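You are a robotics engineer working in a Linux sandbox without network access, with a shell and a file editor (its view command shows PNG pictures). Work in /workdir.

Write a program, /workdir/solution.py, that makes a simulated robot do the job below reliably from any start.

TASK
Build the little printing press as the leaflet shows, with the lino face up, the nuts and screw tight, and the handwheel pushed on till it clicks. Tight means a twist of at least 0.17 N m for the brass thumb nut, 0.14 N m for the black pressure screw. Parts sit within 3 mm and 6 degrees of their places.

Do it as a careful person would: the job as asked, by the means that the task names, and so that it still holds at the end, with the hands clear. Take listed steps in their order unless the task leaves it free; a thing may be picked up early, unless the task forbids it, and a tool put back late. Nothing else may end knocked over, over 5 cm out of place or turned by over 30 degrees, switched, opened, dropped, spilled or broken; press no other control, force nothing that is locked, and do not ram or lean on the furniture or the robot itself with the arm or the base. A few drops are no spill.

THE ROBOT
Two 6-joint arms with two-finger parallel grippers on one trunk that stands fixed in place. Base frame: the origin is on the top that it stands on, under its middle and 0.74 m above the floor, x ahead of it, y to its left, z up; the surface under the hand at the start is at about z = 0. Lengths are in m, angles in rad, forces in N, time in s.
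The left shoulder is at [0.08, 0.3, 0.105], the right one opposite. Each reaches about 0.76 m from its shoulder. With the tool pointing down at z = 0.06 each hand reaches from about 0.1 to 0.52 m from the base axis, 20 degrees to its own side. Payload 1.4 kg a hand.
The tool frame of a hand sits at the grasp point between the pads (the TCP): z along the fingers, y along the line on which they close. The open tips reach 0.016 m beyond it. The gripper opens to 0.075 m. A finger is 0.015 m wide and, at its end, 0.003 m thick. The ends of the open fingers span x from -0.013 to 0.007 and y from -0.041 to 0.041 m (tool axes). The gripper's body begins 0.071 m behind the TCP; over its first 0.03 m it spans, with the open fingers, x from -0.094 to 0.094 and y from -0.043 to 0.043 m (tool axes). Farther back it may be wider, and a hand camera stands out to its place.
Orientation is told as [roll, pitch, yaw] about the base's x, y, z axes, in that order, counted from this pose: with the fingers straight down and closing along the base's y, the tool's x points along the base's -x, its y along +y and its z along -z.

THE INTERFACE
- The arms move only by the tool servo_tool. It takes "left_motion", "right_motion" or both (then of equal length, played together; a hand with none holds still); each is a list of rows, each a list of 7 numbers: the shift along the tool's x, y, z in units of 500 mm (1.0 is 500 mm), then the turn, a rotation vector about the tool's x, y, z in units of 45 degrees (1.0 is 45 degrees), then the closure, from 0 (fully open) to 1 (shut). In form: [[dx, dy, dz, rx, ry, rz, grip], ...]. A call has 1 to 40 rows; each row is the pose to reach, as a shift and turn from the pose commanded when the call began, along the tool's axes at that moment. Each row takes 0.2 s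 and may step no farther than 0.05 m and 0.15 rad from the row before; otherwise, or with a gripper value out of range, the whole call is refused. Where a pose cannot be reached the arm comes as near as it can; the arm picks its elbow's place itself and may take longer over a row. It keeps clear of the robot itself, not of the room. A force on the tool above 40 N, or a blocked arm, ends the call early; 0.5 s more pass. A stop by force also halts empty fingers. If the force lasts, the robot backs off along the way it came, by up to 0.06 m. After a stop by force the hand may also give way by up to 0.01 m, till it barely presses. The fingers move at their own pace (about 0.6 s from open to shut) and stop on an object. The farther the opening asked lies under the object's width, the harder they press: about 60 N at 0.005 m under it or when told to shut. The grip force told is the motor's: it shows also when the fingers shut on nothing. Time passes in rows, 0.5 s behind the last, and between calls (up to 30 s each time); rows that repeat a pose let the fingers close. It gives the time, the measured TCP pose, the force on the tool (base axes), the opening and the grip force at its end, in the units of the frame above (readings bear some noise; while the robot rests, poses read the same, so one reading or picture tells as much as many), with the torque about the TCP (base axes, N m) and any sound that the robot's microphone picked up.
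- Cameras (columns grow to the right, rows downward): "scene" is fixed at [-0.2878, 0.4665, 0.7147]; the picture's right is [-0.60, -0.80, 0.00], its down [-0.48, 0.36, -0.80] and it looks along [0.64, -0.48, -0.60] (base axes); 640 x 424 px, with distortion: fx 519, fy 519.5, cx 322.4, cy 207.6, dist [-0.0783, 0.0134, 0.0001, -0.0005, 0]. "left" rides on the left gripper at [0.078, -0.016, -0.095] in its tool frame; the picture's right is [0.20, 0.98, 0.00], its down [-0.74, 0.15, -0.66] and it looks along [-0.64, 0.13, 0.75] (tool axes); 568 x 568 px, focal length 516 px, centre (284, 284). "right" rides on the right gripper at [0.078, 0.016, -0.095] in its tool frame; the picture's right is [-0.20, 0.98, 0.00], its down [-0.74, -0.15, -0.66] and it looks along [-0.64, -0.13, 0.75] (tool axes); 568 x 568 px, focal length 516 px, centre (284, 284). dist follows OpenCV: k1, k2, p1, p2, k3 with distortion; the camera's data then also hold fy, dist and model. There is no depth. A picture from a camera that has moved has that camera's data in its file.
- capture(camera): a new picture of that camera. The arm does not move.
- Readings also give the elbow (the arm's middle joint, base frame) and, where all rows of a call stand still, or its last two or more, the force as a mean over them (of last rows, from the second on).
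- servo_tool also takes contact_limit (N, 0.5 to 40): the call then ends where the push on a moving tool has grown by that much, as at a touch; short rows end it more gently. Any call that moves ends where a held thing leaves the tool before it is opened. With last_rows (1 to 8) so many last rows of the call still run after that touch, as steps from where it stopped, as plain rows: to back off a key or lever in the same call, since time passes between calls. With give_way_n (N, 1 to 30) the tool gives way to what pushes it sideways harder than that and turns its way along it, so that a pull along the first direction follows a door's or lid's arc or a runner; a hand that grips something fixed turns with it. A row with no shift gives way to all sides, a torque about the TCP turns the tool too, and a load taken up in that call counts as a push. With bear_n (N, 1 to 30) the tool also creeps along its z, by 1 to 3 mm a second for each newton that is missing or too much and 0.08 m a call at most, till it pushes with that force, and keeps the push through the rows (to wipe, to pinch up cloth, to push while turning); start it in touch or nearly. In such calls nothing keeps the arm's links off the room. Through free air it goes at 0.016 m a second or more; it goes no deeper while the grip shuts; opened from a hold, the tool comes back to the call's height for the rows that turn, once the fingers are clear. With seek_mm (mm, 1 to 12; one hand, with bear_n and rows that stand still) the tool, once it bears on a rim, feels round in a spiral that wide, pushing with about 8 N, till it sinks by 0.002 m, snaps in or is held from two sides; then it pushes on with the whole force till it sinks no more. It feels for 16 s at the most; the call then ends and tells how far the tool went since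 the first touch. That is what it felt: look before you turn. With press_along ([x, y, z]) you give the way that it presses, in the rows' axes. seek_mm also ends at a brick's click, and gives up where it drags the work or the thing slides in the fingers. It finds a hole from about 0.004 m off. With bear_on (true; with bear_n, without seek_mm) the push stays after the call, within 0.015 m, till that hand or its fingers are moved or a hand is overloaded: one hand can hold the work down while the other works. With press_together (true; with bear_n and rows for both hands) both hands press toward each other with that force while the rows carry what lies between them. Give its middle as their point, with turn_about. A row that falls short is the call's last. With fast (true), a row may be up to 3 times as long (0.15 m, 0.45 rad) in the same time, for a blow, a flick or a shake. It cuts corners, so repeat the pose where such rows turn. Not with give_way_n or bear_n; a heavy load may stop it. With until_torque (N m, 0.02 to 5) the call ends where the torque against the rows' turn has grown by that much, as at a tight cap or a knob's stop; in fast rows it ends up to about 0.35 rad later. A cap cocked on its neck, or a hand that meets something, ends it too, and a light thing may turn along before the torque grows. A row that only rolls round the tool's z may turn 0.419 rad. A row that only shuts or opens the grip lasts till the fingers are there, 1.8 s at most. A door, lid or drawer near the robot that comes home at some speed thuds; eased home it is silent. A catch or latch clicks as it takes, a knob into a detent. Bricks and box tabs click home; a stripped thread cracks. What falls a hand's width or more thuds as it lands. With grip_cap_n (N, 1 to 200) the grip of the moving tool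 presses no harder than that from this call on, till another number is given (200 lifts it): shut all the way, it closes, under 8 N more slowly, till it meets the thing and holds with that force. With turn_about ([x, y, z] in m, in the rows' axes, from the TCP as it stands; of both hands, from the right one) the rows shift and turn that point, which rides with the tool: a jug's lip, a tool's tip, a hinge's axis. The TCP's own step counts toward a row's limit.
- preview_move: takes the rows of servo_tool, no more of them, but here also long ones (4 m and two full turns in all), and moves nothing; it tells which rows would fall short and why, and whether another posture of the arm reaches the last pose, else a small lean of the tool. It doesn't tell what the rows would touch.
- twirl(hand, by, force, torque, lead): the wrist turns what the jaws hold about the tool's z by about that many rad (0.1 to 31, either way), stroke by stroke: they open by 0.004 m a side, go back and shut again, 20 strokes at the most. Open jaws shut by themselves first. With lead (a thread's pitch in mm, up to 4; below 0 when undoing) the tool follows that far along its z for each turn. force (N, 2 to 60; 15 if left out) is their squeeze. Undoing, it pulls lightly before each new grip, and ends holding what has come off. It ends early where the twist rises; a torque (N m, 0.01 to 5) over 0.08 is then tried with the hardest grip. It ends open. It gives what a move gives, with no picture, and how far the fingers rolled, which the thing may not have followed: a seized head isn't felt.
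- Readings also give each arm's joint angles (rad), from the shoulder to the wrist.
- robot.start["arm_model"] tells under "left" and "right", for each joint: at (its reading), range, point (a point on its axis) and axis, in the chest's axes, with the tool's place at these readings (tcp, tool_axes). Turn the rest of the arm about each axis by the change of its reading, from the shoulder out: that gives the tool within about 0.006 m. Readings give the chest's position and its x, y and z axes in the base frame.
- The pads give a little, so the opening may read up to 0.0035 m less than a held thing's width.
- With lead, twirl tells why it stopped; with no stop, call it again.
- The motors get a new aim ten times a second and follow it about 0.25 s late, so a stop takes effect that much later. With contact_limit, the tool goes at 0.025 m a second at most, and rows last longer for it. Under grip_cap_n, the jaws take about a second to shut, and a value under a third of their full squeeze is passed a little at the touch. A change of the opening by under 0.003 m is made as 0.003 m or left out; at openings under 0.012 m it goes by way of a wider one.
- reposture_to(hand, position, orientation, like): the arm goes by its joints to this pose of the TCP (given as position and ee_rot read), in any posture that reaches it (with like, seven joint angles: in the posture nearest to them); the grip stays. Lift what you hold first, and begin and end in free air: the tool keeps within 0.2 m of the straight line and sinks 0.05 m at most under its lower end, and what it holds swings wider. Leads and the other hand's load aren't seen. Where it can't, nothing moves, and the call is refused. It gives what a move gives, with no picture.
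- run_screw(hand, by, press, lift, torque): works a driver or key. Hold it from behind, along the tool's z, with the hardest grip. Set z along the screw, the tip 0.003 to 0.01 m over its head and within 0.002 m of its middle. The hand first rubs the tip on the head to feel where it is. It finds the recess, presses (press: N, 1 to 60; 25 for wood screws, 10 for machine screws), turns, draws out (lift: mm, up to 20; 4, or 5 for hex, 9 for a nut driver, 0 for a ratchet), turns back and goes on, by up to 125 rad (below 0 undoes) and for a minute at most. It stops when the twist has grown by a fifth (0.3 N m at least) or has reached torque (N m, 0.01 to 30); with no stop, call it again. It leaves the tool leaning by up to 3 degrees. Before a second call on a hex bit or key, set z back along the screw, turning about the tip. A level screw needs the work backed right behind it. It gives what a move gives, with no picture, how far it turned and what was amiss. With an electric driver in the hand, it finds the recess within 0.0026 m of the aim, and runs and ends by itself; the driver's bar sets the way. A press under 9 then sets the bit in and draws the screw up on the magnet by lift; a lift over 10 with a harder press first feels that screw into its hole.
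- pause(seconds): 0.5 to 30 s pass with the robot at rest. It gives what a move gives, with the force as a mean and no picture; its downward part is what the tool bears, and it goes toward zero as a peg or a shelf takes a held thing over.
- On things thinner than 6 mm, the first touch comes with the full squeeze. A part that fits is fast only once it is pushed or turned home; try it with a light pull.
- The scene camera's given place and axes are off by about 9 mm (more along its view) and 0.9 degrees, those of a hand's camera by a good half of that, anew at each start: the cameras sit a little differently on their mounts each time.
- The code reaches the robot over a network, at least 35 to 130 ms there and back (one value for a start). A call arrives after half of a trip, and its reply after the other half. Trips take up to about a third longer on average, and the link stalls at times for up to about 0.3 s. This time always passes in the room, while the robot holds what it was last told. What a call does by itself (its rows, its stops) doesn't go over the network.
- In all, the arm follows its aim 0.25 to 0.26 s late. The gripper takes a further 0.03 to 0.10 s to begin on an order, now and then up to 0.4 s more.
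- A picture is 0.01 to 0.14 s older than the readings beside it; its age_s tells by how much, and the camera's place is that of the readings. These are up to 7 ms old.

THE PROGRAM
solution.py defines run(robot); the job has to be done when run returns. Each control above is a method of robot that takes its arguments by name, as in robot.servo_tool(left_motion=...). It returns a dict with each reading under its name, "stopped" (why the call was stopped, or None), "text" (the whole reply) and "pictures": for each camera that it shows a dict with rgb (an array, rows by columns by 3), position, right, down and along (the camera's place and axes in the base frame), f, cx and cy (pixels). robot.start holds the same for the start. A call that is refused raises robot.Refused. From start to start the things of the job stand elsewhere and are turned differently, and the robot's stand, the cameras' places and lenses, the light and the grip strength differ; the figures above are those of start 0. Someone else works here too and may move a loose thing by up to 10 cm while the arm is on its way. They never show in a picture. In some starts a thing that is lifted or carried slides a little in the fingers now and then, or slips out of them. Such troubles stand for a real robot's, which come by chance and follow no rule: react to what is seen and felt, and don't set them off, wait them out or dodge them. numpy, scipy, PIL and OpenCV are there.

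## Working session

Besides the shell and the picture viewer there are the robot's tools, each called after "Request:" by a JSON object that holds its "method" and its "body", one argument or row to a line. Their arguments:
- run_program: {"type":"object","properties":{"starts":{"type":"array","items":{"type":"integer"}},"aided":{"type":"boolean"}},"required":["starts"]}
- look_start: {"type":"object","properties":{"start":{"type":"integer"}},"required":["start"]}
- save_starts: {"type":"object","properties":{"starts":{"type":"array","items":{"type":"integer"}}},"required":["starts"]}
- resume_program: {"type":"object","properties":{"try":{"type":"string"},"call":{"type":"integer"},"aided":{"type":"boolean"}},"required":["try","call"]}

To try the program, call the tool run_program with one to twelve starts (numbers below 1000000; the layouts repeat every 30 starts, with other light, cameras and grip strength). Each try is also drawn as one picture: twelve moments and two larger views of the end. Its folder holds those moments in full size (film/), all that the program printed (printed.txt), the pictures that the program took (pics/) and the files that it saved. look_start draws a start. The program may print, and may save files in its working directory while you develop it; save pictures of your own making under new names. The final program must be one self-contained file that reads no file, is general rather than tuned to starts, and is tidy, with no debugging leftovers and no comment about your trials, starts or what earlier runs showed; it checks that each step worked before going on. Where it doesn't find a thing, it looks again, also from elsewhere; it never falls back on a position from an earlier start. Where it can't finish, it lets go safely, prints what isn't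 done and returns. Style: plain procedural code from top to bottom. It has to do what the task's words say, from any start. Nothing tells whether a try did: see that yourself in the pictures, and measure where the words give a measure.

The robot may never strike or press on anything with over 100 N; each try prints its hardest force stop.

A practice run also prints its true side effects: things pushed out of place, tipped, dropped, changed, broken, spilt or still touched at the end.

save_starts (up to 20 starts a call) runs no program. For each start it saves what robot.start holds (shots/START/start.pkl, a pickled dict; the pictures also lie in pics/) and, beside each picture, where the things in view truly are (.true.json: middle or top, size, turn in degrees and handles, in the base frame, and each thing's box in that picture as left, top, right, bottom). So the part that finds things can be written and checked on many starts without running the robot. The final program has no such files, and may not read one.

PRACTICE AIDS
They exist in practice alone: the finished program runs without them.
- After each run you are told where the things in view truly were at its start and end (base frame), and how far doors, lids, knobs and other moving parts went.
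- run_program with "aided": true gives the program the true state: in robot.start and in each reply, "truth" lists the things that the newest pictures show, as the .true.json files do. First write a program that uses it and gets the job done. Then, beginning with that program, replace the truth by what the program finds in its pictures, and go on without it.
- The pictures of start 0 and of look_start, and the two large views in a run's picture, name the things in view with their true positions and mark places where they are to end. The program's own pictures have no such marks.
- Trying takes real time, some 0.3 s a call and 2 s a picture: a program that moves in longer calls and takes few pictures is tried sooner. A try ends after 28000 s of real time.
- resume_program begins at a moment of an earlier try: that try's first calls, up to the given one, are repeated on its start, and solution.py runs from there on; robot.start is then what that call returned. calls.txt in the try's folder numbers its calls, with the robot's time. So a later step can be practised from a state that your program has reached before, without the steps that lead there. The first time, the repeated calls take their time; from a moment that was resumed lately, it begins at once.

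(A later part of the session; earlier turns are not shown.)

```bash
cd /workdir; cat src/j_screwing.py src/j_wheel.py src/k_job.py src/z_run.py; cat dev/spy.py dev/w.py dev/mk.py dev/st.py dev/ds.py
```

```text
# ---------------------------------------------------------------- screwing down
# The wrist cannot hold the hand upright over the press, so the hand leans and swings round the part's axis.

TIP_CORNERS = fingers_shape(0).corners[fingers_shape(0).corners[:, 2] > 0.015]
KNURLS = {"nut": (22, 5.5), "screw": (30, 35)}
SWING = np.radians(7.5)


def turning_pose(part, step):
    """The arm, its pose on the part's base point and the angle for the longest easy stroke."""
    width, height = KNURLS[step.name]
    heights, best = widened(height_map(obstacles(part)), 4), (np.inf,)
    seat = base_pose(step)[:3, :3] @ step.seat[:3, 3] + base_pose(step)[:3, 3]
    for arm, lean in itertools.product(world.arms, np.radians(np.arange(-60, 61, 5))):
        tool = rigid(lean * Y) @ TOOL_DOWN
        ends = apply(tool, TIP_CORNERS) * (X + Z)
        tools = spin(2, -SWING * np.arange(48)) @ moved(height * MM * Z - ends[ends[:, 2].argmin()]) @ tool
        costs = reach_costs(arm, moved(seat) @ tools, [0 * Z, (part.pose[2, 3] - seat[2] + 0.012) * Z])
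        fine = np.isfinite(costs)
        costs[fine] += 99 * (headroom(heights, apply_all(moved(seat) @ tools[fine], hand_points(arm.side, width, width + 24))) < 3 * MM)
        worst = np.maximum.accumulate([np.roll(costs, -k) for k in range(21)])[4:] + 40 / np.arange(4, 21)[:, None] + abs(lean)
        count, first = np.unravel_index(worst.argmin(), worst.shape)
        best = min(best, (worst.min(), arm, tools[first], (count + 4) * SWING), key=lambda choice: choice[0])
    if best[0] > 50:
        raise Trouble("the hands have no room to turn the %s" % step.name)
    return best[1:]


def swung(tool, point, angles, shift):
    """A pose turned clockwise about the upright through a point, and shifted in step with the turn."""
    return [moved(shift * (k + 1) / len(angles)) @ turned_about(point, -angle * Z) @ tool for k, angle in enumerate(angles)]


def screw_down(part, step):
    """Turns a part down its thread stroke by stroke: lightly till it resists, then slowly and firmly till it is tight."""
    arm, grasp, span = turning_pose(part, step)
    width = KNURLS[step.name][0]
    park(other(arm))
    set_fingers(arm, (width + 24) * MM)
    travel(arm, joints_for(arm, moved(part.pose[:3, 3] + 0.012 * Z) @ grasp))
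    drift, stops, turned = np.zeros(3), 0, 0
    try:
        while turned < 12 * 2 * PI:
            if not refit(snap(arm), part, (3, 3, 3, 0.3, 0.3, 0.3) if turned == 0 else (0.5, 0.5, 1, 0.3, 0.3, 0.3)) and turned == 0:
                raise Trouble("the %s is not seen between the fingers" % step.name)
            point = part.pose[:3, 3]
            glide(arm, moved(point) @ grasp)
            set_fingers(arm, 0, 60 if stops else 18)
            if abs(arm.opening / MM + 1 - width) > 3:
                raise Trouble("the fingers did not close well on the %s" % step.name)
            start, droop = tool_of(arm), arm.droop
            angles = np.linspace(0, span / 2, 25)[1:] if stops else np.linspace(0, span, int(span / 0.11) + 2)[1:]
            path = swung(start, point, angles, drift * angles[-1] / span - 2 * MM * Z)
            follow(arm, postures_for(arm, path), until_torque=step.twist + 0.12 if stops else 0.14)
            stopped, angle = "torque" in (world.reading["stopped"] or ""), -twist(tool_of(arm) @ invert(start))[5]
            log('stroke',stops,stopped,'%.2f'%angle,'h %.1f'%((point-(base_pose(step)@step.seat)[:3,3])[2]*1000),(tool_of(arm) - turned_about(point, -angle * Z) @ start)[:3, 3]*1000,*ft(arm))
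            if angle > 0.8 * span:
                drift = (drift + (tool_of(arm) - turned_about(point, -angle * Z) @ start)[:3, 3] * (X + Y)) / 2
            arm.droop = droop
            relax(arm)
            set_fingers(arm, (width + 24) * MM)
            stops, turned = (stops + 1 if stops < 2 or angle < 0.4 else 2) * stopped, turned + max(angle, 0.3)
            if stops == 3:
                return True
            follow(arm, postures_for(arm, swung(raised(start, 4 * MM), point, np.arange(max(angle, 0.1), 0, -0.11), 0 * Z)))
    finally:
        set_fingers(arm, (width + 24) * MM)
        withdraw(arm, 0.04)
    return False


# ---------------------------------------------------------------- pushing the handwheel on

def bear(arm, tool, point, force):
    """Holds a pose with the commands so far ahead that the hand pushes on one of its points with a force."""
    aim = postures_for(arm, [tool])[0] + arm.droop + lead_for(arm, point, force)
    send(arm, spaced(arm, arm.aim, aim, 0.004, 0.03) + [aim] * 2)


def steady_press(way):
    """Bears down on the bridge with the free hand's fingertips, leaning against a push. Gives that hand's arm."""
    way = unit(-Z - 0.42 * way)
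    arm, tool = poking_pose(fitted("bridge"), apply(world.frame.pose, np.array([4, 42, 131.9]) * MM), way, 0)
    bring_tips(arm, tool, way)
    bear(arm, tool, TIP_CORNERS.mean(0), 4 * way)
    bear(arm, tool_of(arm), TIP_CORNERS.mean(0), 27 * way)
    return arm


def push_on(arm, way):
    """Pushes the held handwheel along its shaft ever harder till it clicks. Tells whether it did."""
    hub, start = invert(arm.held.grasp)[:3, 3], tool_of(arm)

    def push(force):
        bear(arm, raised(start, (tool_of(arm) - start)[:3, 3] @ way, way), hub, force * way)

    helper = steady_press(way)
    try:
        for force in range(6, 37, 3):
            push(force)
            if world.clicked:
                break
        push(0)
    finally:
        relax(helper)
        withdraw(helper, HOVER)
    return world.clicked


# ---------------------------------------------------------------- the job

def empty_hands():
    for arm in world.arms:
        if arm.held:
            put_down(arm, table_poses(arm.held))


def settle(part, step):
    """Brings a part that was set in all the way home."""
    tight = not step.twist
    for attempt in range(6):
        if check_place(part, step, step.seat if attempt else step.entry) and tight and (attempt or step.direct):
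            return
        shift, turn = offset_from(part, base_pose(step) @ step.seat)
        if length(turn) > 0.3 or length(shift[:2]) > (4 * MM if step.twist else 25 * MM):
            break
        if step.twist:
            tight = screw_down(part, step)
        else:
            push_home(part, step)
    part.state, part.credit = "loose", 2
    raise Trouble("the %s does not sit in its place" % step.name)


def fit_part(step):
    """Does one step of the leaflet."""
    part = None
    for attempt in range(14):
        try:
            empty_hands()
            if not part or part.state != "set":
                part = find(world.kinds[step.name])
                arm, grasp, downs = plan(part, step, 2.5 + attempt)
                pick(arm, part, grasp)
                if downs:
                    put_down(arm, downs)
                    continue
                set_in(arm, step)
            if step.name != "handwheel":
                settle(part, step)
            part.state, part.step = "fitted", step
            return map_ground()
        except FAULTS as trouble:
            print(trouble)
    raise Trouble("the %s could not be fitted" % step.name)


def keep_bed_home():
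    """Pushes the bed back where later work has slid it along. Tells whether it is at its place."""
    bed, lino = fitted("bed"), fitted("lino")
    for attempt in range(4):
        before = bed.pose
        try:
            if attempt:
                push_home(bed, bed.step)
            if check_place(bed, bed.step, bed.step.seat):
                return True
        except FAULTS as trouble:
            print(trouble)
        finally:
            lino.pose = bed.pose @ invert(before) @ lino.pose
    return False


def begin(robot):
    """Finds the press frame, and calibrates both arms with it."""
    world.robot, world.kinds, world.chance = robot, make_kinds(), np.random.default_rng(0)
    world.arms = [make_arm(robot.start, name) for name in ("left", "right")]
    world.fixtures, world.parts, world.failures, world.mistakes, world.margin = [], [], [], [], 0.035
    take(robot.start)
    for arm in world.arms:
        arm.aim, arm.sample = arm.joints, make_view(robot.start["pictures"][arm.name], HERE)
        find_fingers(arm, [arm.sample])
    find_frame()
    for arm in world.arms:
        calibrate(arm)
    world.margin, world.unseen, world.looker = 0.012, promise(CELLS), None
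    map_ground()


def clear_away():
    """Puts down what is still held, and draws both hands back."""
    manages(empty_hands)
    for arm in world.arms:
        manages(park, arm)


def run(robot):
    undone = ["fit the " + step.name for step in STEPS]
    try:
        begin(robot)
        survey()
        for step in STEPS:
            fit_part(step)
            undone.pop(0)
            if step.name == "lino":
                keep_bed_home()
        if not keep_bed_home():
            undone.append("bring the bed back to its place")
    except FAULTS as trouble:
        print(trouble)
    clear_away()
    print("Not done: " + ", ".join(undone) if undone else "The press is built.")
import pickle as _pk,time as _tm,traceback as _tb,os as _os,glob as _gl
np.set_printoptions(precision=1,suppress=True,linewidth=200)
class Spy:
    def __init__(s,robot): s.r=robot;s.start=robot.start;s.Refused=robot.Refused;s.log=[];s.truth=None;s.n=0;s.t=0;s.stop_at=9999
    def __getattr__(s,name):
        def call(**kw):
            assert _tm.time()-_T0<LIMIT and s.n<s.stop_at,'time is up'
            r=getattr(s.r,name)(**kw);s.n+=1;s.truth=r.get('truth',s.truth);s.t=r.get('time',s.t)
            if r.get('stopped'): log('STOPPED',r['stopped'])
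            if name!='capture' and any(w in r.get('text','') for w in ('heard',)): log('SOUND',[l for l in r['text'].split('\n') if any(w in l for w in ('sound','click','thud','crack','heard'))])
            s.log.append((name,kw,{k:v for k,v in r.items() if k!='pictures'}));return r
        return call
LIMIT=5000;_T0=_tm.time();_L=open('log.txt','w');_last=[None]
def log(*a): _print('%d'%getattr(getattr(world,'robot',None),'n',0),*a,file=_L,flush=True)
_print=print
def print(*a): log('PRINT',*a)
def ft(arm): return 'F',np.array(world.reading[arm.name+'_wrist_force']),'T',np.array(world.reading[arm.name+'_wrist_torque'])*100,'w %.1f g %.0f'%(arm.opening*1000,world.reading[arm.name+'_grasp_force'])
def mm(T): return np.r_[twist(T)[:3]*1000,np.degrees(twist(T)[3:])]
def rel(p): return mm(invert(world.frame.pose)@p)
def state():
    return dict(n=world.robot.n,frame=world.frame.pose,unseen=world.unseen,margin=world.margin,failures=world.failures,
      arms=[{k:v for k,v in vars(a).items() if k not in('held','sample')}|dict(held=next((i for i,p in enumerate(world.parts) if p is a.held),None),sample=Record(f=a.sample.f,size=a.sample.size,centre=a.sample.centre)) for a in world.arms],
      parts=[{k:v for k,v in vars(p).items() if k not in('kind','shape')}|dict(kind=p.kind.name) for p in world.parts])
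def checkpoint(name): _pk.dump(state(),open('ck_%s.pkl'%name,'wb'));log('checkpoint',name,'sim %.0f real %.0f'%(world.robot.t,_tm.time()-_T0))
def restore(robot,d):
    global _T0;_T0=_tm.time()
    if isinstance(d,str): d=_pk.load(open(_gl.glob(d)[0],'rb'))
    world.robot,world.kinds,world.chance=robot,make_kinds(),np.random.default_rng(0);robot.n=d['n']
    world.frame=make_thing(frame_shape(),d['frame'],None);world.fixtures=[world.frame,make_thing(board_shape(),d['frame']),make_thing(surroundings_shape(),d['frame'])]
    world.unseen,world.margin,world.failures,world.looker=d['unseen'],d['margin'],d['failures'],None;world.mistakes=[]
    world.parts=[Record(**p|dict(kind=world.kinds[p['kind']],shape=world.kinds[p['kind']].shape)) for p in d['parts']]
    world.arms=[Record(**a|dict(held=None if a['held'] is None else world.parts[a['held']])) for a in d['arms']]
    for p in world.parts:
        if p.state=='fitted': p.step=min((s for s in STEPS if s.name==p.kind.name),key=lambda s:length((world.frame.pose@s.seat-p.pose)[:3,3]))
    map_ground()
_o=dict(globals())
def snap(arm):
    v=_o['snap'](arm);v.n=world.robot.n;_os.makedirs('v',exist_ok=True);cv2.imwrite('v/%04d.png'%v.n,v.rgb.astype(np.uint8)[...,::-1])
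    if hasattr(world,'unseen'): _pk.dump(state()|dict(arm=arm.name,white=v.white,truth=world.robot.truth),open('v/%04d.pkl'%v.n,'wb'))
    return v
def draw(view,things,tag=''):
    im=(255*(view.rgb/255.)**0.6).astype(np.uint8);U=[edge_pixels(view,invert(view.pose)@t.pose,seen_edges(view,t,scenery()))[1] for t in things]
    u=project(view,apply(invert(view.pose)@things[0].pose,things[0].shape.cloud));c=(u.min(0)+u.max(0))/2;r=min(284,(u.max(0)-u.min(0)).max()*0.7+40);c=(c.clip(r,568-r)-r).astype(int);r=int(2*r)
    im=cv2.resize(im[c[1]:c[1]+r,c[0]:c[0]+r],(400,400),interpolation=cv2.INTER_CUBIC if r<400 else cv2.INTER_AREA)
    for k,uv in enumerate(U):
        for u in uv: cv2.circle(im,tuple((((u-c+0.5)*400/r-0.5)*16).astype(int)),12,[(255,0,255),(0,255,255),(255,255,0)][k%3],-1,cv2.LINE_AA,4)
    im=np.ascontiguousarray(im[::-1,::-1]);cv2.putText(im,'%d%s %s'%(view.n,view.arm.name[0],tag),(3,16),0,0.55,(255,255,0),2);_os.makedirs('o',exist_ok=True);cv2.imwrite('o/%04d.jpg'%view.n,im[...,::-1])
def hook(name,after):
    if name not in _o: return
    def f(*a,**k):
        r=_o[name](*a,**k);after(r,*a,**k);return r
    globals()[name]=f
sc=lambda v,p:'%.2f/%.2f/%.2f'%(*fit_score(v,p,scenery()),tint_score(v,p,scenery()))
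hook('refit',lambda r,v,p,s:(log('refit',r,sc(v,p),rel(p.pose)),draw(v,[p],'refit')))
hook('examine',lambda r,v,p:(log('examine',p.kind.name,'%.2f'%p.credit,sc(v,p),rel(p.pose)),draw(v,[p],'examine')))
hook('fit_held',lambda r,v,*a:(_last[0] is not None and abs(_last[0].n-v.n)<2 or log('held %.2f'%r,mm(v.arm.held.grasp)),draw(v,[v.arm.held],'held')))
hook('register',lambda r,v:(_last.__setitem__(0,v),r or (log('register failed %.2f'%v.score,sc(v,world.frame)),draw(v,[world.frame],'register'))))
def _m(r,own,side,base):
    arm=own.arm;views=[v for v in (own,side) if v];p=arm.held;log('measure',r,*[sc(v,p)[:9]+':'+sc(v,world.frame)[:4] for v in views],rel(p.pose),'grasp',mm(p.grasp)[:3])
    for v in views: draw(v,[p,world.frame]+[base]*(base is not world.frame),'measure')
hook('measure',_m)
hook('plan',lambda r,p,s,t:log('plan',p.kind.name,r[0].name,'cost %.1f'%r[1].cost,'w',r[1].width,mm(r[1].pose),len(r[2])))
hook('advance',lambda r,arm,*a:log('advance short %.1f'%(r*1000),'F',np.array(world.reading[arm.name+'_wrist_force'])))
hook('glide',lambda r,arm,tool,free=True,lead=0:log('  glide' if free else '  press',r*1000,*([] if free else ['F',np.array(world.reading[arm.name+'_wrist_force'])])))
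hook('poking_pose',lambda r,p,*a:log('poke',r[0].name,a[-1]*1000,rel(r[1])[:3],r[1][:3,2]))
hook('set_fingers',lambda r,arm,o,*k:o==0 and not k and log('fingers %.0f -> %.1f'%(o*1000,arm.opening*1000)))
hook('turning_pose',lambda r,*a:log('turning',r[0].name,'lean %.0f span %.0f'%(np.degrees(np.arccos(-r[1][2,2])),np.degrees(r[2]))))
hook('check_place',lambda r,p,s,pl:(log('seat',p.kind.name,r,sc(_last[0],p),rel(p.pose),rel(base_pose(s))[:3] if s.base else ''),draw(_last[0],[p,world.frame],'seat')))
def saved(f):
    def run(robot):
        spy=Spy(robot);t0=_tm.time();c0=_tm.process_time()
        try: f(spy)
        except Exception: _print(_tb.format_exc()[-500:]);log(_tb.format_exc())
        _print('real %.0f s cpu %.0f s calls %d'%(_tm.time()-t0,_tm.process_time()-c0,spy.n))
        if type(robot).__name__!='Fake': _pk.dump(spy.log,open('calls.pkl','wb'))
    return run
# whole run with checkpoints; a step that needs too many calls ends the run
_run=_o['run'];_k=[0];BUDGET=420
def fit_part(step):
    world.robot.stop_at=world.robot.n+BUDGET+200*bool(step.twist);_o['fit_part'](step);checkpoint('s%d'%next(k for k,s in enumerate(STEPS) if s is step))
    world.robot.stop_at=9999
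def survey():
    checkpoint('cal');_o['survey']();checkpoint('survey')
    for p in world.parts: log(p.kind.name,'%.2f'%p.credit,(middle_of(p)-world.frame.pose[:3,3])*1000)
def _resume(robot):
    global begin,survey,STEPS
    if RESUME:
        def begin(r): restore(r,RESUME[0])
        def survey(): pass
        f=fit_part
        globals()['fit_part']=lambda step: f(step) if RESUME[1]<=next(k for k,s in enumerate(STEPS) if s is step)<STOP else None
    _run(robot)
def print(*a):
    if a and isinstance(a[0],Exception) and not isinstance(a[0],Trouble): log(''.join(_tb.format_exception(a[0])))
    log('PRINT',*a)
    if str(a[0]).startswith(('Not done','The press is')): _print(*a)
RESUME=None;STOP=14;LIMIT=8000
run=saved(_resume)
import sys,glob
src=''.join(open(f).read() for f in sorted(glob.glob('/workdir/src/*.py')))
for f in sys.argv[1:]: src+='\n\n'+open('/workdir/dev/'+f).read()
open('/workdir/solution.py','w').write(src)
# offline: load the program with a saved state.  from st import *; v=state_at(dir,n)
import sys,os; sys.path.insert(0,'/workdir/dev')
from dv import *
import glob as _g
_src=''.join(open(f).read() for f in sorted(_g.glob('/workdir/src/*.py')))
open('/tmp/built.py','w').write(_src);exec(compile(_src,'/tmp/built.py','exec'),globals())
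def rundir(d): return d if '/' in d else _g.glob('/workdir/runs/%s'%d.replace(':','_start'))[0]
def load_state(d):
    world.kinds,world.chance=getattr(world,'kinds',None) or make_kinds(),np.random.default_rng(0)
    if not hasattr(world,'_sh'): world._sh=frame_shape(),board_shape(),surroundings_shape()
    world.fixtures=[make_thing(s,d['frame']) for s in world._sh];world.frame=world.fixtures[0]
    world.unseen,world.margin,world.failures,world.looker=d['unseen'],d['margin'],d['failures'],None;world.mistakes=[]
    world.parts=[Record(**p|dict(kind=world.kinds[p['kind']],shape=world.kinds[p['kind']].shape)) for p in d['parts']]
    world.arms=[Record(**a|dict(held=None if a['held'] is None else world.parts[a['held']])) for a in d['arms']]
    map_ground()
def state_at(run,n):
    r=rundir(run);d=pickle.load(open(f'{r}/v/{n:04d}.pkl','rb'));load_state(d);arm=[a for a in world.arms if a.name==d['arm']][0]
    rgb=cv2.imread(f'{r}/v/{n:04d}.png')[...,::-1]
    v=add_screens(make_view(dict(rgb=rgb,f=arm.sample.f,cx=arm.sample.centre[0]+.5,cy=arm.sample.centre[1]+.5),camera_at(arm,arm.joints)),arm,arm.joints)
    v.arm,v.joints,v.white,v.truth,v.n=arm,arm.joints,d['white'],d['truth'],n;return v
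def mm(T): return np.r_[twist(T)[:3]*1000,np.degrees(twist(T)[3:])].round(1)
def rel(p): return mm(invert(world.frame.pose)@p)
_ls=load_state
def load_state(d):
    _ls(d)
    for arm in world.arms:
        if not hasattr(arm,'rest'):
            arm.bars=np.zeros((0,6));arm.rest=solve(arm,moved((0.24,0.41*arm.side,0.2))@rigid(0.55*arm.side*Z)@rigid(-0.3*Y)@TOOL_DOWN);arm.neighbour=balls(arm,arm.rest)[:7]*(1-2*Y)
# dataset helpers
from st import *
import re
TN={'bearing':'bronze fork bearing','block':'black pressure block','steel roller':'steel roller','rubber roller':'black rubber roller','bed':'press bed','lino':'lino block','yoke':'steel yoke','bridge':'green bridge plate','nut':'brass thumb nut','screw':'black pressure screw','handwheel':'red handwheel','frame':'press frame'}
def lines(runs,pat):
    for d in sorted(sum([glob.glob('/workdir/runs/%s'%(r.replace(':','_start') if ':' in r else r+'_start*')) for r in runs],[])):
        k=-1
        for l in open(d+'/log.txt',errors='ignore'):
            m=re.match(r'\d+ checkpoint s(\d+)',l)
            if m: k=int(m[1])
            if re.match(r'\d+ '+pat,l): yield d.split('/')[-1].replace('_start',':'),int(l.split()[0]),k+1,l
def logged_pose(l):
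    v=np.array(list(map(float,re.search(r'\[([^]]*)\]',l)[1].split())));return world.frame.pose@untwist(np.r_[v[:3]*MM,np.radians(v[3:])])
def true_of(v,name,near=None):
    ts=[t for t in v.truth or [] if t['name']==TN[name]]
    return min(ts,key=lambda t:0 if near is None else length(np.array(t['centre'])-near)) if ts else None
def pair(run,n):
    fs=[int(f[-8:-4]) for f in sorted(glob.glob(rundir(run)+'/v/*.pkl'))];m=fs[fs.index(n)-1];s0=state_at(run,m);own=state_at(run,n);w=other(own.arm)
    side=add_screens(make_view(dict(rgb=s0.rgb,f=s0.f,cx=s0.centre[0]+.5,cy=s0.centre[1]+.5),camera_at(w,w.joints)),w,w.joints);side.arm,side.joints,side.white,side.n,side.truth=w,w.joints,s0.white,m,s0.truth
    for p in world.parts:
        if p.state=='fitted': p.step=min((s for s in STEPS if s.name==p.kind.name),key=lambda s:length((world.frame.pose@s.seat-p.pose)[:3,3]))
    return own,side
def overlay(view,things,tag='',s=320):
    im=(255*(view.rgb/255.)**0.6).astype(np.uint8);U=[edge_pixels(view,invert(view.pose)@t.pose,seen_edges(view,t,scenery()))[1] for t in things]
    u=project(view,apply(invert(view.pose)@things[0].pose,things[0].shape.cloud));c=(u.min(0)+u.max(0))/2;r=min(284,(u.max(0)-u.min(0)).max()*0.7+40);c=(c.clip(r,568-r)-r).astype(int);r=int(2*r)
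    im=cv2.resize(im[c[1]:c[1]+r,c[0]:c[0]+r],(s,s),interpolation=cv2.INTER_CUBIC if r<s else cv2.INTER_AREA)
    for k,uv in enumerate(U):
        for u in uv: cv2.circle(im,tuple((((u-c+0.5)*s/r-0.5)*16).astype(int)),12,[(255,0,255),(0,255,255),(255,255,0)][k%3],-1,cv2.LINE_AA,4)
    im=np.ascontiguousarray(im[::-1,::-1]);cv2.putText(im,'%d%s %s'%(view.n,view.arm.name[0],tag),(3,16),0,0.55,(255,255,0),2);return im
```

```bash
cd /workdir; cat src/f_looking.py src/g_finding.py
```

```text
# ---------------------------------------------------------------- looking with the hand cameras

ORIGIN = Record(pose=HERE)
BOARD_TOP = 0.006
ERROR_SPREAD = np.array([0.04] * 6 + [0.06] * 6 + [0.003, 0.003, 0.006] + [0.008] * 3)


def make_thing(shape, pose, kind=None):
    return Record(shape=shape, pose=pose, kind=kind, swell=-MM, state="loose" if kind and kind.grips else "fixed")


def middle_of(thing):
    return apply(thing.pose, thing.shape.centre)


def scenery():
    return world.fixtures[:2] + world.parts


def anchor(thing, spread, pose=None):
    """A belief that a thing's middle is about where it is now, or at this pose. spread is in the base's axes."""
    pose = thing.pose if pose is None else pose
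    place = moved(apply(pose, thing.shape.centre))
    return tie(ORIGIN, place, thing, invert(pose) @ place, spread)


def add_screens(view, arm, joints):
    """Tells a view where the robot is in its way."""
    partner = other(arm)
    view.screens = [(fingers_shape(round(arm.opening / MM)), invert(arm.eye), 0.7 * MM),
                    (hand_of(partner), invert(view.pose) @ tool_at(partner, partner.joints), 2 * MM)]
    middles = np.vstack([balls(each, at)[:len(ARM_BALLS)] for each, at in ((arm, joints), (partner, partner.joints))])
    view.balls = np.vstack([np.c_[middles, np.tile(RADII[:len(ARM_BALLS)], 2)], POLE])
    return view


def foreseen(arm, joints):
    """The view, without its picture, that an arm would have in a posture."""
    view = Record(pose=camera_at(arm, joints), f=arm.sample.f, size=arm.sample.size, centre=arm.sample.centre)
    return add_screens(view, arm, joints)


def snap(arm):
    """Takes a picture. Its white is the colour of the grey board."""
    shot = world.robot.capture(camera=arm.name)["pictures"][arm.name]
    view = add_screens(make_view(shot, camera_at(arm, arm.joints)), arm, arm.joints)
    view.arm, view.joints = arm, arm.joints
    if world.fixtures:
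        board = world.fixtures[1]
        points = box(np.arange(-160, 125, 10), np.arange(-370, 375, 10), [1.5]) * MM
        points = points[in_sight(view, board, points, screens_of(view, scenery()))]
        if len(points) > 25:
            arm.white = np.median(look_up(view.rgb, project(view, apply(invert(view.pose) @ board.pose, points))), axis=(0, 1))
    view.white = view.white if arm.white is None else arm.white
    return view


def viewpoints(arm, targets, near, far, count=8000):
    """Random postures whose camera has a target above the fingers. Gives joints, camera poses and costs."""
    ways = unit(world.chance.normal(size=(count, 3)))
    ways[:, 2] = -np.abs(ways[:, 2])
    right = unit(np.cross(ways, world.chance.normal(size=(count, 3))))
    cameras = np.tile(HERE, (count, 1, 1))
    cameras[:, :3] = np.stack([right, np.cross(ways, right), ways, targets - ways * world.chance.uniform(near, far, (count, 1))], 2)
    cameras = cameras[(cameras[:, 2, 3] > 0.04) & (ways[:, 2] < -0.1)] @ rigid(-0.24 * X)
    joints = joints_for(arm, cameras @ invert(arm.eye))
    costs = strain(arm, joints, 0.06) + 0.15 * length(joints - arm.joints)
    return tuple(values[np.isfinite(costs)] for values in (joints, cameras, costs))


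def go_to_best(arm, joints, costs, judge):
    """Goes to the cheapest posture that has room, with what judge adds to its cost. Tells whether there is one."""
    ranked = []
    for k in np.argsort(costs)[:min(400, np.isfinite(costs).sum())]:
        room, lowest = clearance(arm, joints[k:k + 1])
        if room[0] > 1.2 * world.margin and lowest[0] > 0.03 + world.margin:
            ranked.append((costs[k] + judge(joints[k]), k))
            if len(ranked) == 30:
                break
    return any(manages(travel, arm, joints[k]) for _, k in sorted(ranked)[:4])


def share_in_sight(view, thing):
    whole = outline(thing.shape, apply(invert(thing.pose), view.pose[:3, 3]))[::3, :3]
    return in_sight(view, thing, whole, screens_of(view, scenery())).mean()


def look_at(arm, thing, near, far, dislike):
    """A picture of a thing, if there is a place to take it from. dislike rates postures by their joints and the ways to the camera."""
    for count, beyond in ((8000, 0), (40000, 0.08)):
        joints, cameras, costs = viewpoints(arm, middle_of(thing), near, far + beyond, count)
        ways = cameras[:, :3, 3] - middle_of(thing)
        costs += dislike(joints, unit(ways)) + 5 * length(ways)
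        if go_to_best(arm, joints, costs, lambda posture: 5 * (1 - share_in_sight(foreseen(arm, posture), thing))):
            return snap(arm)
    return None


def shaken(shape, poses, count, spread):
    """Each pose, and count more that stray from it by about spread."""
    strays = world.chance.normal(size=(count, 6)) * spread * np.repeat([MM, PI / 180], 3)
    return np.array([moved(stray[:3]) @ turned_about(apply(pose, shape.centre), stray[3:]) @ pose
                     for pose in poses for stray in np.vstack([np.zeros(6), strays])])


def best_fit(view, thing, poses, spread, reach=22):
    """Leaves a thing at the pose near these that fits a picture best. Gives its score and its share in sight."""
    fits = []
    starts = slide(view, thing.shape, shaken(thing.shape, poses, 12, np.minimum(spread, 5) * 0.7), reach, 1)
    for thing.pose in [pose for _, pose in starts[:3]] + [poses[0]]:
        belief = anchor(thing, spread)
        widest = np.clip(thing.shape.radius / length(middle_of(thing) - view.pose[:3, 3]) * 15, 2.5, 6)
        for _ in range(4):
            before = thing.pose
            adjust([thing], [(view, thing)], [belief], scenery(), np.geomspace(widest, 1, 8))
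            if length(apply(thing.pose, thing.shape.corners) - apply(before, thing.shape.corners)).max() < 2 * MM:
                break
        score, share = fit_score(view, thing, scenery())
        fits.append((score + 0.3 * tint_score(view, thing, scenery()), score, share, thing.pose))
        if fits[-1][0] > 1.17:
            break
    _, score, share, thing.pose = max(fits, key=lambda fit: fit[0])
    return score, share


# ---------------------------------------------------------------- calibration

def find_fingers(arm, views):
    """Finds where the camera sits on the hand, from the outline of the open fingers."""
    shape = Record(**vars(fingers_shape(round(FULL_OPENING / MM))))
    keep = (shape.edges[:, 2] > -0.038) & (np.abs(shape.edges[:, 5]) + (shape.edges[:, 2] > 0.0155) > 0.3)
    shape.edges, shape.sharp = shape.edges[keep], shape.sharp[keep]
    fingers = make_thing(shape, invert(arm.lens))
    belief = tie(ORIGIN, fingers.pose @ arm.lens, fingers, arm.lens, (4, 4, 6, 0.35, 0.35, 0.35))
    views = [Record(**{**vars(view), "pose": HERE, "screens": [], "balls": POLE[:0]}) for view in views]
    points, _, normals = edge_pixels(views[0], fingers.pose, seen_edges(views[0], fingers, []))
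    shifts = box(np.arange(-12, 12.1, 0.75), np.arange(-12, 12.1, 0.75), np.arange(-15, 15.1, 1.5)) * MM
    pixels, scores = project(views[0], points + shifts[:, None]), 0
    for view in views[:3]:
        slopes = np.dstack(np.gradient(cv2.GaussianBlur(view.image.mean(2), (0, 0), 1.7))[::-1])
        scores += np.abs(np.sum(look_up(slopes, pixels) * normals, axis=2)).clip(0, 3).mean(1)
    fingers.pose = moved(shifts[scores.argmax()]) @ fingers.pose
    adjust([fingers], [(view, fingers) for view in views], [belief], [], (4, 3, 2, 2, 1.5, 1, 1, 1))
    arm.eye = invert(fingers.pose)


def fit_arms():
    """Fits both arms' errors to all sightings of the frame, and the frame's place, too, till parts are placed by it."""
    def misses(values):
        frame = world.frame.pose @ untwist(values[36:])
        rows = [values[:36] / np.tile(ERROR_SPREAD, 2), frame[2, :2] / 0.002, [(frame[2, 3] - BOARD_TOP) / 0.002]]
        rows.append(values[36:] * 1e5 * bool(world.parts))
        for arm, errors in zip(world.arms, (values[:18], values[18:36])):
            if arm.sightings:
                joints, frames, weights = map(np.array, zip(*arm.sightings))
                off = frames @ invert(frame) @ modelled_camera(arm, joints, errors)
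                off = np.c_[off[:, :3, 3], (off[:, (2, 0, 1), (1, 2, 0)] - off[:, (1, 2, 0), (2, 0, 1)]) / 2]
                rows.append(np.einsum("nij,nj->ni", weights, off).ravel())
        return np.concatenate(rows)

    start = np.concatenate([arm.errors for arm in world.arms] + [np.zeros(6)])
    values = least_squares(misses, start, loss="soft_l1", f_scale=2, x_scale=0.01, max_nfev=15).x
    world.arms[0].errors, world.arms[1].errors = values[:18], values[18:36]
    for thing in world.fixtures:
        thing.pose = thing.pose @ untwist(values[36:])


def note_sighting(view):
    """Uses a view that stands rightly to the frame to calibrate the arm."""
    loose = tie(ORIGIN, view.pose, view, HERE, (20, 20, 20, 5, 5, 5))
    pose, covariance = view.pose, adjust([view], [(view, world.frame)], [loose], scenery(), (1,))
    covariance, view.pose = 9 * covariance + np.diag([MM] * 3 + [0.004] * 3) ** 2, pose
    view.arm.sightings.append((view.joints, invert(view.pose) @ world.frame.pose, invert(np.linalg.cholesky(covariance))))
    fit_arms()


def sight_frame(view):
    """Finds the frame near its known place in a picture, and calibrates with it."""
    frame, known = world.frame, world.frame.pose
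    poses = shaken(frame.shape, [known], 40, np.repeat([10, 4], 3) / np.sqrt(1 + len(view.arm.sightings)))
    score, share = best_fit(view, frame, [pose for _, pose in slide(view, frame.shape, poses, 80)[:4]], (30, 30, 30, 6, 6, 6))
    found, frame.pose = frame.pose, known
    if score > 0.73 and share > 0.4:
        view.pose = known @ invert(found) @ view.pose
        note_sighting(view)


def find_frame():
    """Looks over the table between the arms till the frame shows."""
    kind = make_kind("frame", frame_shape(), "green", [Z], [])
    for attempt in range(10):
        arm = world.arms[attempt % 2]
        park(other(arm))
        target = np.array([0.35, 0, 0.05]) + world.chance.normal(0, (0.03, 0.1, 0)) * (attempt > 1)
        joints, cameras, costs = viewpoints(arm, target, 0.36, 0.44)
        costs += 10 * length(cameras[:, :3, 3] - (0.2, 0.2 * arm.side, 0.36))
        go_to_best(arm, joints, costs, lambda posture: 0)
        view = snap(arm)
        found = search(view, kind, BOARD_TOP, lambda place: length(place - target) < 0.35)
        world.frame = make_thing(kind.shape, HERE, kind)
        if found and best_fit(view, world.frame, [pose for _, pose in found[:8]], (30, 30, 30, 8, 8, 8))[0] > 0.73:
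            pose = world.frame.pose if world.frame.pose[0, 0] > 0 else world.frame.pose @ rigid(PI * Z)
            world.fixtures = [world.frame, make_thing(board_shape(), pose), make_thing(surroundings_shape(), pose)]
            world.frame.pose = pose
            return note_sighting(view)
    raise Trouble("the press frame was not found")


def calibrate(arm):
    """Looks at the frame from postures that differ as much as they can."""
    park(other(arm))
    views = [arm.sample]

    def sameness(joints, ways):
        earlier = np.array([sighting[0] for sighting in arm.sightings] + [arm.joints])
        return 2 * np.exp(-length(joints[:, None] - earlier).min(1)) + 10 * np.maximum(0.4 - ways[:, 2], 0)

    for _ in range(20):
        view = look_at(arm, world.frame, 0.33 if len(arm.sightings) < 3 else 0.25, 0.4, sameness)
        if view:
            views.append(view)
            sight_frame(view)
        if len(arm.sightings) >= 7:
            return find_fingers(arm, views)
    raise Trouble("the %s camera does not make out the frame" % arm.name)

# ---------------------------------------------------------------- finding the parts

CELLS = box(np.arange(0, 600, 20), np.arange(-620, 621, 20), [20]) * MM


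def promise(places):
    """How likely a part lies at these places: most of all on the board, and between it and the robot."""
    board, surroundings = world.fixtures[1:]
    local = apply(invert(board.pose), places)
    beyond = np.maximum(np.abs(local[:, :2] - (-0.07, 0)) - (0.24, 0.41), 0)
    taken = (depth(surroundings.shape, local) < 0) | (np.abs(local[:, :2]) < (0.08, 0.05)).all(1)
    for base in [POLE[0]] + [arm.base for arm in world.arms]:
        taken |= length(places[:, :2] - base[:2]) < 0.06
    return np.exp(-length(beyond) / 0.02) * ~taken


def cells_in_sight(view):
    """The table's cells that a view shows well, with the room round them."""
    near = (length(CELLS - view.pose[:3, 3]) < 0.45) & (unit(view.pose[:3, 3] - CELLS)[:, 2] > 0.5)
    near[near] = in_sight(view, ORIGIN, CELLS[near], screens_of(view, [world.frame]))
    return cv2.erode(near.reshape(30, -1).astype(np.uint8), np.ones((3, 3))).ravel() > 0


def survey_view():
    """A picture of as much as possible of the table that still needs a look."""
    choices = []
    for arm in world.arms:
        targets = CELLS[world.chance.choice(len(CELLS), 4000, p=world.unseen / world.unseen.sum())]
        joints, cameras, costs = viewpoints(arm, targets, 0.27, 0.36, len(targets))
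        pixels = project(arm.sample, apply_all(invert(cameras), CELLS))
        ways = cameras[:, None, :3, 3] - CELLS
        shown = (np.abs(pixels - (284, 130)) < (240, 100)).all(2) & (length(ways) < 0.43) & (unit(ways)[..., 2] > 0.55)
        choices.append((arm, joints, costs, shown @ world.unseen * (1 + 0.5 * (arm is world.looker))))
    arm, joints, costs, worth = max(choices, key=lambda choice: choice[3].max(initial=0))
    world.looker, weights = arm, world.unseen * 15 / worth.max()
    park(other(arm))
    ranks = (costs - worth * 15 / worth.max()).argsort().argsort()
    go_to_best(arm, joints, ranks * 0.002, lambda posture: -weights @ cells_in_sight(foreseen(arm, posture)))
    view = snap(arm)
    world.unseen *= np.where(cells_in_sight(view), 0.1, 1)
    world.unseen *= 1 - 0.3 * np.exp(-(length(np.cross(unit(CELLS - view.pose[:3, 3]), view.pose[:3, 2])) / 0.4) ** 2)
    return view


def map_ground():
    """Notes the highest and the lowest level that a loose part can rest on, all over the table."""
    world.ground = widened(height_map(world.fixtures[:2] + [part for part in world.parts if part.state == "fitted"]), 5)
    world.floor = -widened(-height_map(world.fixtures[1:2]), 5)


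def credit(view, part, score, share):
    """How much a sighting of a loose part is worth: nothing where it cannot be one."""
    points = apply(part.pose, part.shape.hull_points)
    tint = tint_score(view, part, scenery())
    frame, _, surroundings = world.fixtures
    if score < 0.68 or share < 0.55 or tint < 0.35 or points[:, 2].min() < -0.012 or gap(frame.shape, frame.pose, part.shape, part.pose) < -0.003:
        return 0
    if depth(surroundings.shape, apply(invert(surroundings.pose), middle_of(part)[None]))[0] < -0.003:
        return 0
    floating = max(0, headroom(world.ground, points) - 0.005, -headroom(world.floor, points) - 0.003)
    misses = sum(kind is part.kind and length(place - middle_of(part)) < 0.015 for kind, place in world.mistakes)
    return max(0, score + 0.3 * tint + 0.15 * share + 0.06 * np.log2(part.shape.radius / 0.02) - 20 * floating - 0.05 * misses)


def missing(kind, parts):
    return sum(step.name == kind.name for step in STEPS) - sum(part.kind is kind for part in parts)


def note_part(part):
    """Lists a newly seen part, unless something better is known in its place or enough of its kind are."""
    rivals = [rival for rival in world.parts if rival.state != "held" and (
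        length(middle_of(rival) - middle_of(part)) < 0.015 or gap(rival.shape, rival.pose, part.shape, part.pose) < -0.004)]
    if not missing(part.kind, without(world.parts, rivals)):
        rivals += loose_parts(part.kind)[-1:] or [world.frame]
    if all(rival.state == "loose" and rival.credit < part.credit for rival in rivals):
        world.parts = without(world.parts, rivals) + [part]


def spot_parts(view, leniency=0):
    """Searches a picture for parts. With leniency, the missing kinds are sought leaning, too, and on weaker signs."""
    eye = view.pose[:3, 3]
    for kind in world.kinds.values():
        slack, tried = leniency * (missing(kind, world.parts) > 0), []
        found = search(view, kind, BOARD_TOP + 0.003, lambda place: length(place - eye) < 0.5 and abs(place[1]) < 0.65)
        found = [(apply(pose, kind.shape.centre), pose) for score, pose in found if score > (0.5 if slack else 0.58)]
        for place, guess in found:
            if len(tried) < 4 and all(length(place - earlier) > 0.03 for earlier in tried):
                tried.append(place)
                part = make_thing(kind.shape, HERE, kind)
                known, world.parts = world.parts, [rival for rival in world.parts if rival.state != "loose"]
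                fit = best_fit(view, part, [pose for near, pose in found if length(near - place) < 0.02][:3], (20, 20, 5, 8, 8, 20))
                part.credit = credit(view, part, *fit)
                if slack and part.credit < 1.1 and all(length(middle_of(rival) - place) > 0.02 for rival in known):
                    part.pose = guess
                    examine(view, part)
                world.parts = known
                if part.credit > 1.1 - slack:
                    note_part(part)


def loose_parts(kind):
    return sorted((part for part in world.parts if part.kind is kind and part.state == "loose"), key=lambda part: -part.credit)


def survey():
    """Looks over the table till it is covered and every part is known, so that none is in the way unseen."""
    leniency = 0
    for _ in range(24):
        if world.unseen.sum() < 0.1 * promise(CELLS).sum():
            if len(world.parts) == len(STEPS):
                return
            world.unseen, leniency = world.unseen + 0.01 * promise(CELLS), 0.01
        spot_parts(survey_view(), leniency)


def forget(part):
    """Takes a part off the list, and asks for a new look round the place where it was."""
    world.parts, part.state = without(world.parts, [part]), "lost"
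    near = np.exp(-(length(CELLS[:, :2] - middle_of(part)[:2]) / 0.12) ** 4)
    world.unseen = np.maximum(world.unseen, 3 * near * (promise(CELLS) > 0))


def doubt(part):
    """Forgets a part, and trusts later sightings in its place less."""
    world.mistakes.append((part.kind, middle_of(part)))
    forget(part)


def examine(view, part):
    """Fits a loose part anew on a close picture, whichever way up it lies. Tells whether it is there."""
    kind, guess = part.kind, part.pose
    height = apply(guess, kind.shape.corners)[:, 2].min()
    rests = [moved((*middle_of(part)[:2], height)) @ rest_poses(kind, [up]) for up in kind.ups]
    fits = []
    for groups in ([guess[None]] + rests, [shaken(kind.shape, poses, 12, np.array([0, 0, 0, 15, 15, 4])) for poses in rests]):
        for poses in groups:
            starts = [pose for _, pose in slide(view, kind.shape, poses, 60)[:3]] if len(poses) > 1 or kind.round else [guess]
            worth = credit(view, part, *best_fit(view, part, starts, (20, 20, 5, 10, 10, 20)))
            fits.append((worth + 0.1 * np.log(1 + len(seen_edges(view, part, []))) * (worth > 0), worth, part.pose))
        _, part.credit, pose = max(fits, key=lambda fit: fit[0])
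        if part.credit > 1.3:
            break
    part.pose = pose if part.credit else guess
    return part.credit > 0


def face_wheel(view, wheel):
    """Turns the handwheel's pose round unless its brass cap is on the right face. Tells whether a face shows."""
    way = unit(apply(invert(wheel.pose), view.pose[:3, 3]) - wheel.shape.centre)
    hub = lathe([(1.5, 0), (3, 0)], Y, -14 * Y * (way[1] < 0), sides=8) * MM
    if abs(way[1]) < 0.35 or not in_sight(view, wheel, hub, screens_of(view, scenery())).all():
        return False
    red, green, _ = np.median(look_up(view.rgb, project(view, apply(invert(view.pose) @ wheel.pose, hub)))[:, 0], axis=0) / view.white
    if (green > 0.45 * red) != (way[1] < 0):
        wheel.pose = wheel.pose @ turned_about(wheel.shape.centre, PI * Z)
    return True


def inspect(part):
    """Takes close looks at a loose part from different sides, till one is clear or two agree."""
    place, tried, poses = middle_of(part), [np.zeros(3)], []
    wheel = part.kind.name == "handwheel"
    arms = sorted(world.arms, key=lambda arm: abs(length(place - arm.base) - 0.3))

    def dislike(joints, ways):
        return 8 * (ways[:, 2] - 0.8) ** 2 + 2 * (ways @ np.array(tried).T).max(1) + 5 * wheel * (np.abs(ways @ part.pose[:3, 1]) < 0.5)

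    for arm in (arms[0], arms[0], arms[1], arms[0]):
        park(other(arm))
        view = look_at(arm, part, 0.16 + part.shape.radius, 0.22 + part.shape.radius, dislike)
        if not view:
            continue
        tried.append(unit(view.pose[:3, 3] - place))
        if examine(view, part) and (not wheel or face_wheel(view, part)):
            if part.credit > 1.23 or any(stray(part, pose) < 6 * MM for pose in poses):
                return True
            poses.append(part.pose)
        if len(tried) > 2 and not poses:
            break
    return False


def find(kind):
    """A loose part of this kind, seen from close by. The longer it takes, the wider and the more lenient the search."""
    for attempt in range(20):
        candidates = loose_parts(kind)
        if not candidates:
            world.unseen = world.unseen + 0.01 * promise(CELLS) ** (4 / (4 + attempt))
            spot_parts(survey_view(), 0.01 + 0.005 * attempt)
        elif inspect(candidates[0]):
            return candidates[0]
        else:
            doubt(candidates[0])
    world.mistakes = []
    raise Trouble("no %s was found" % kind.name)
```

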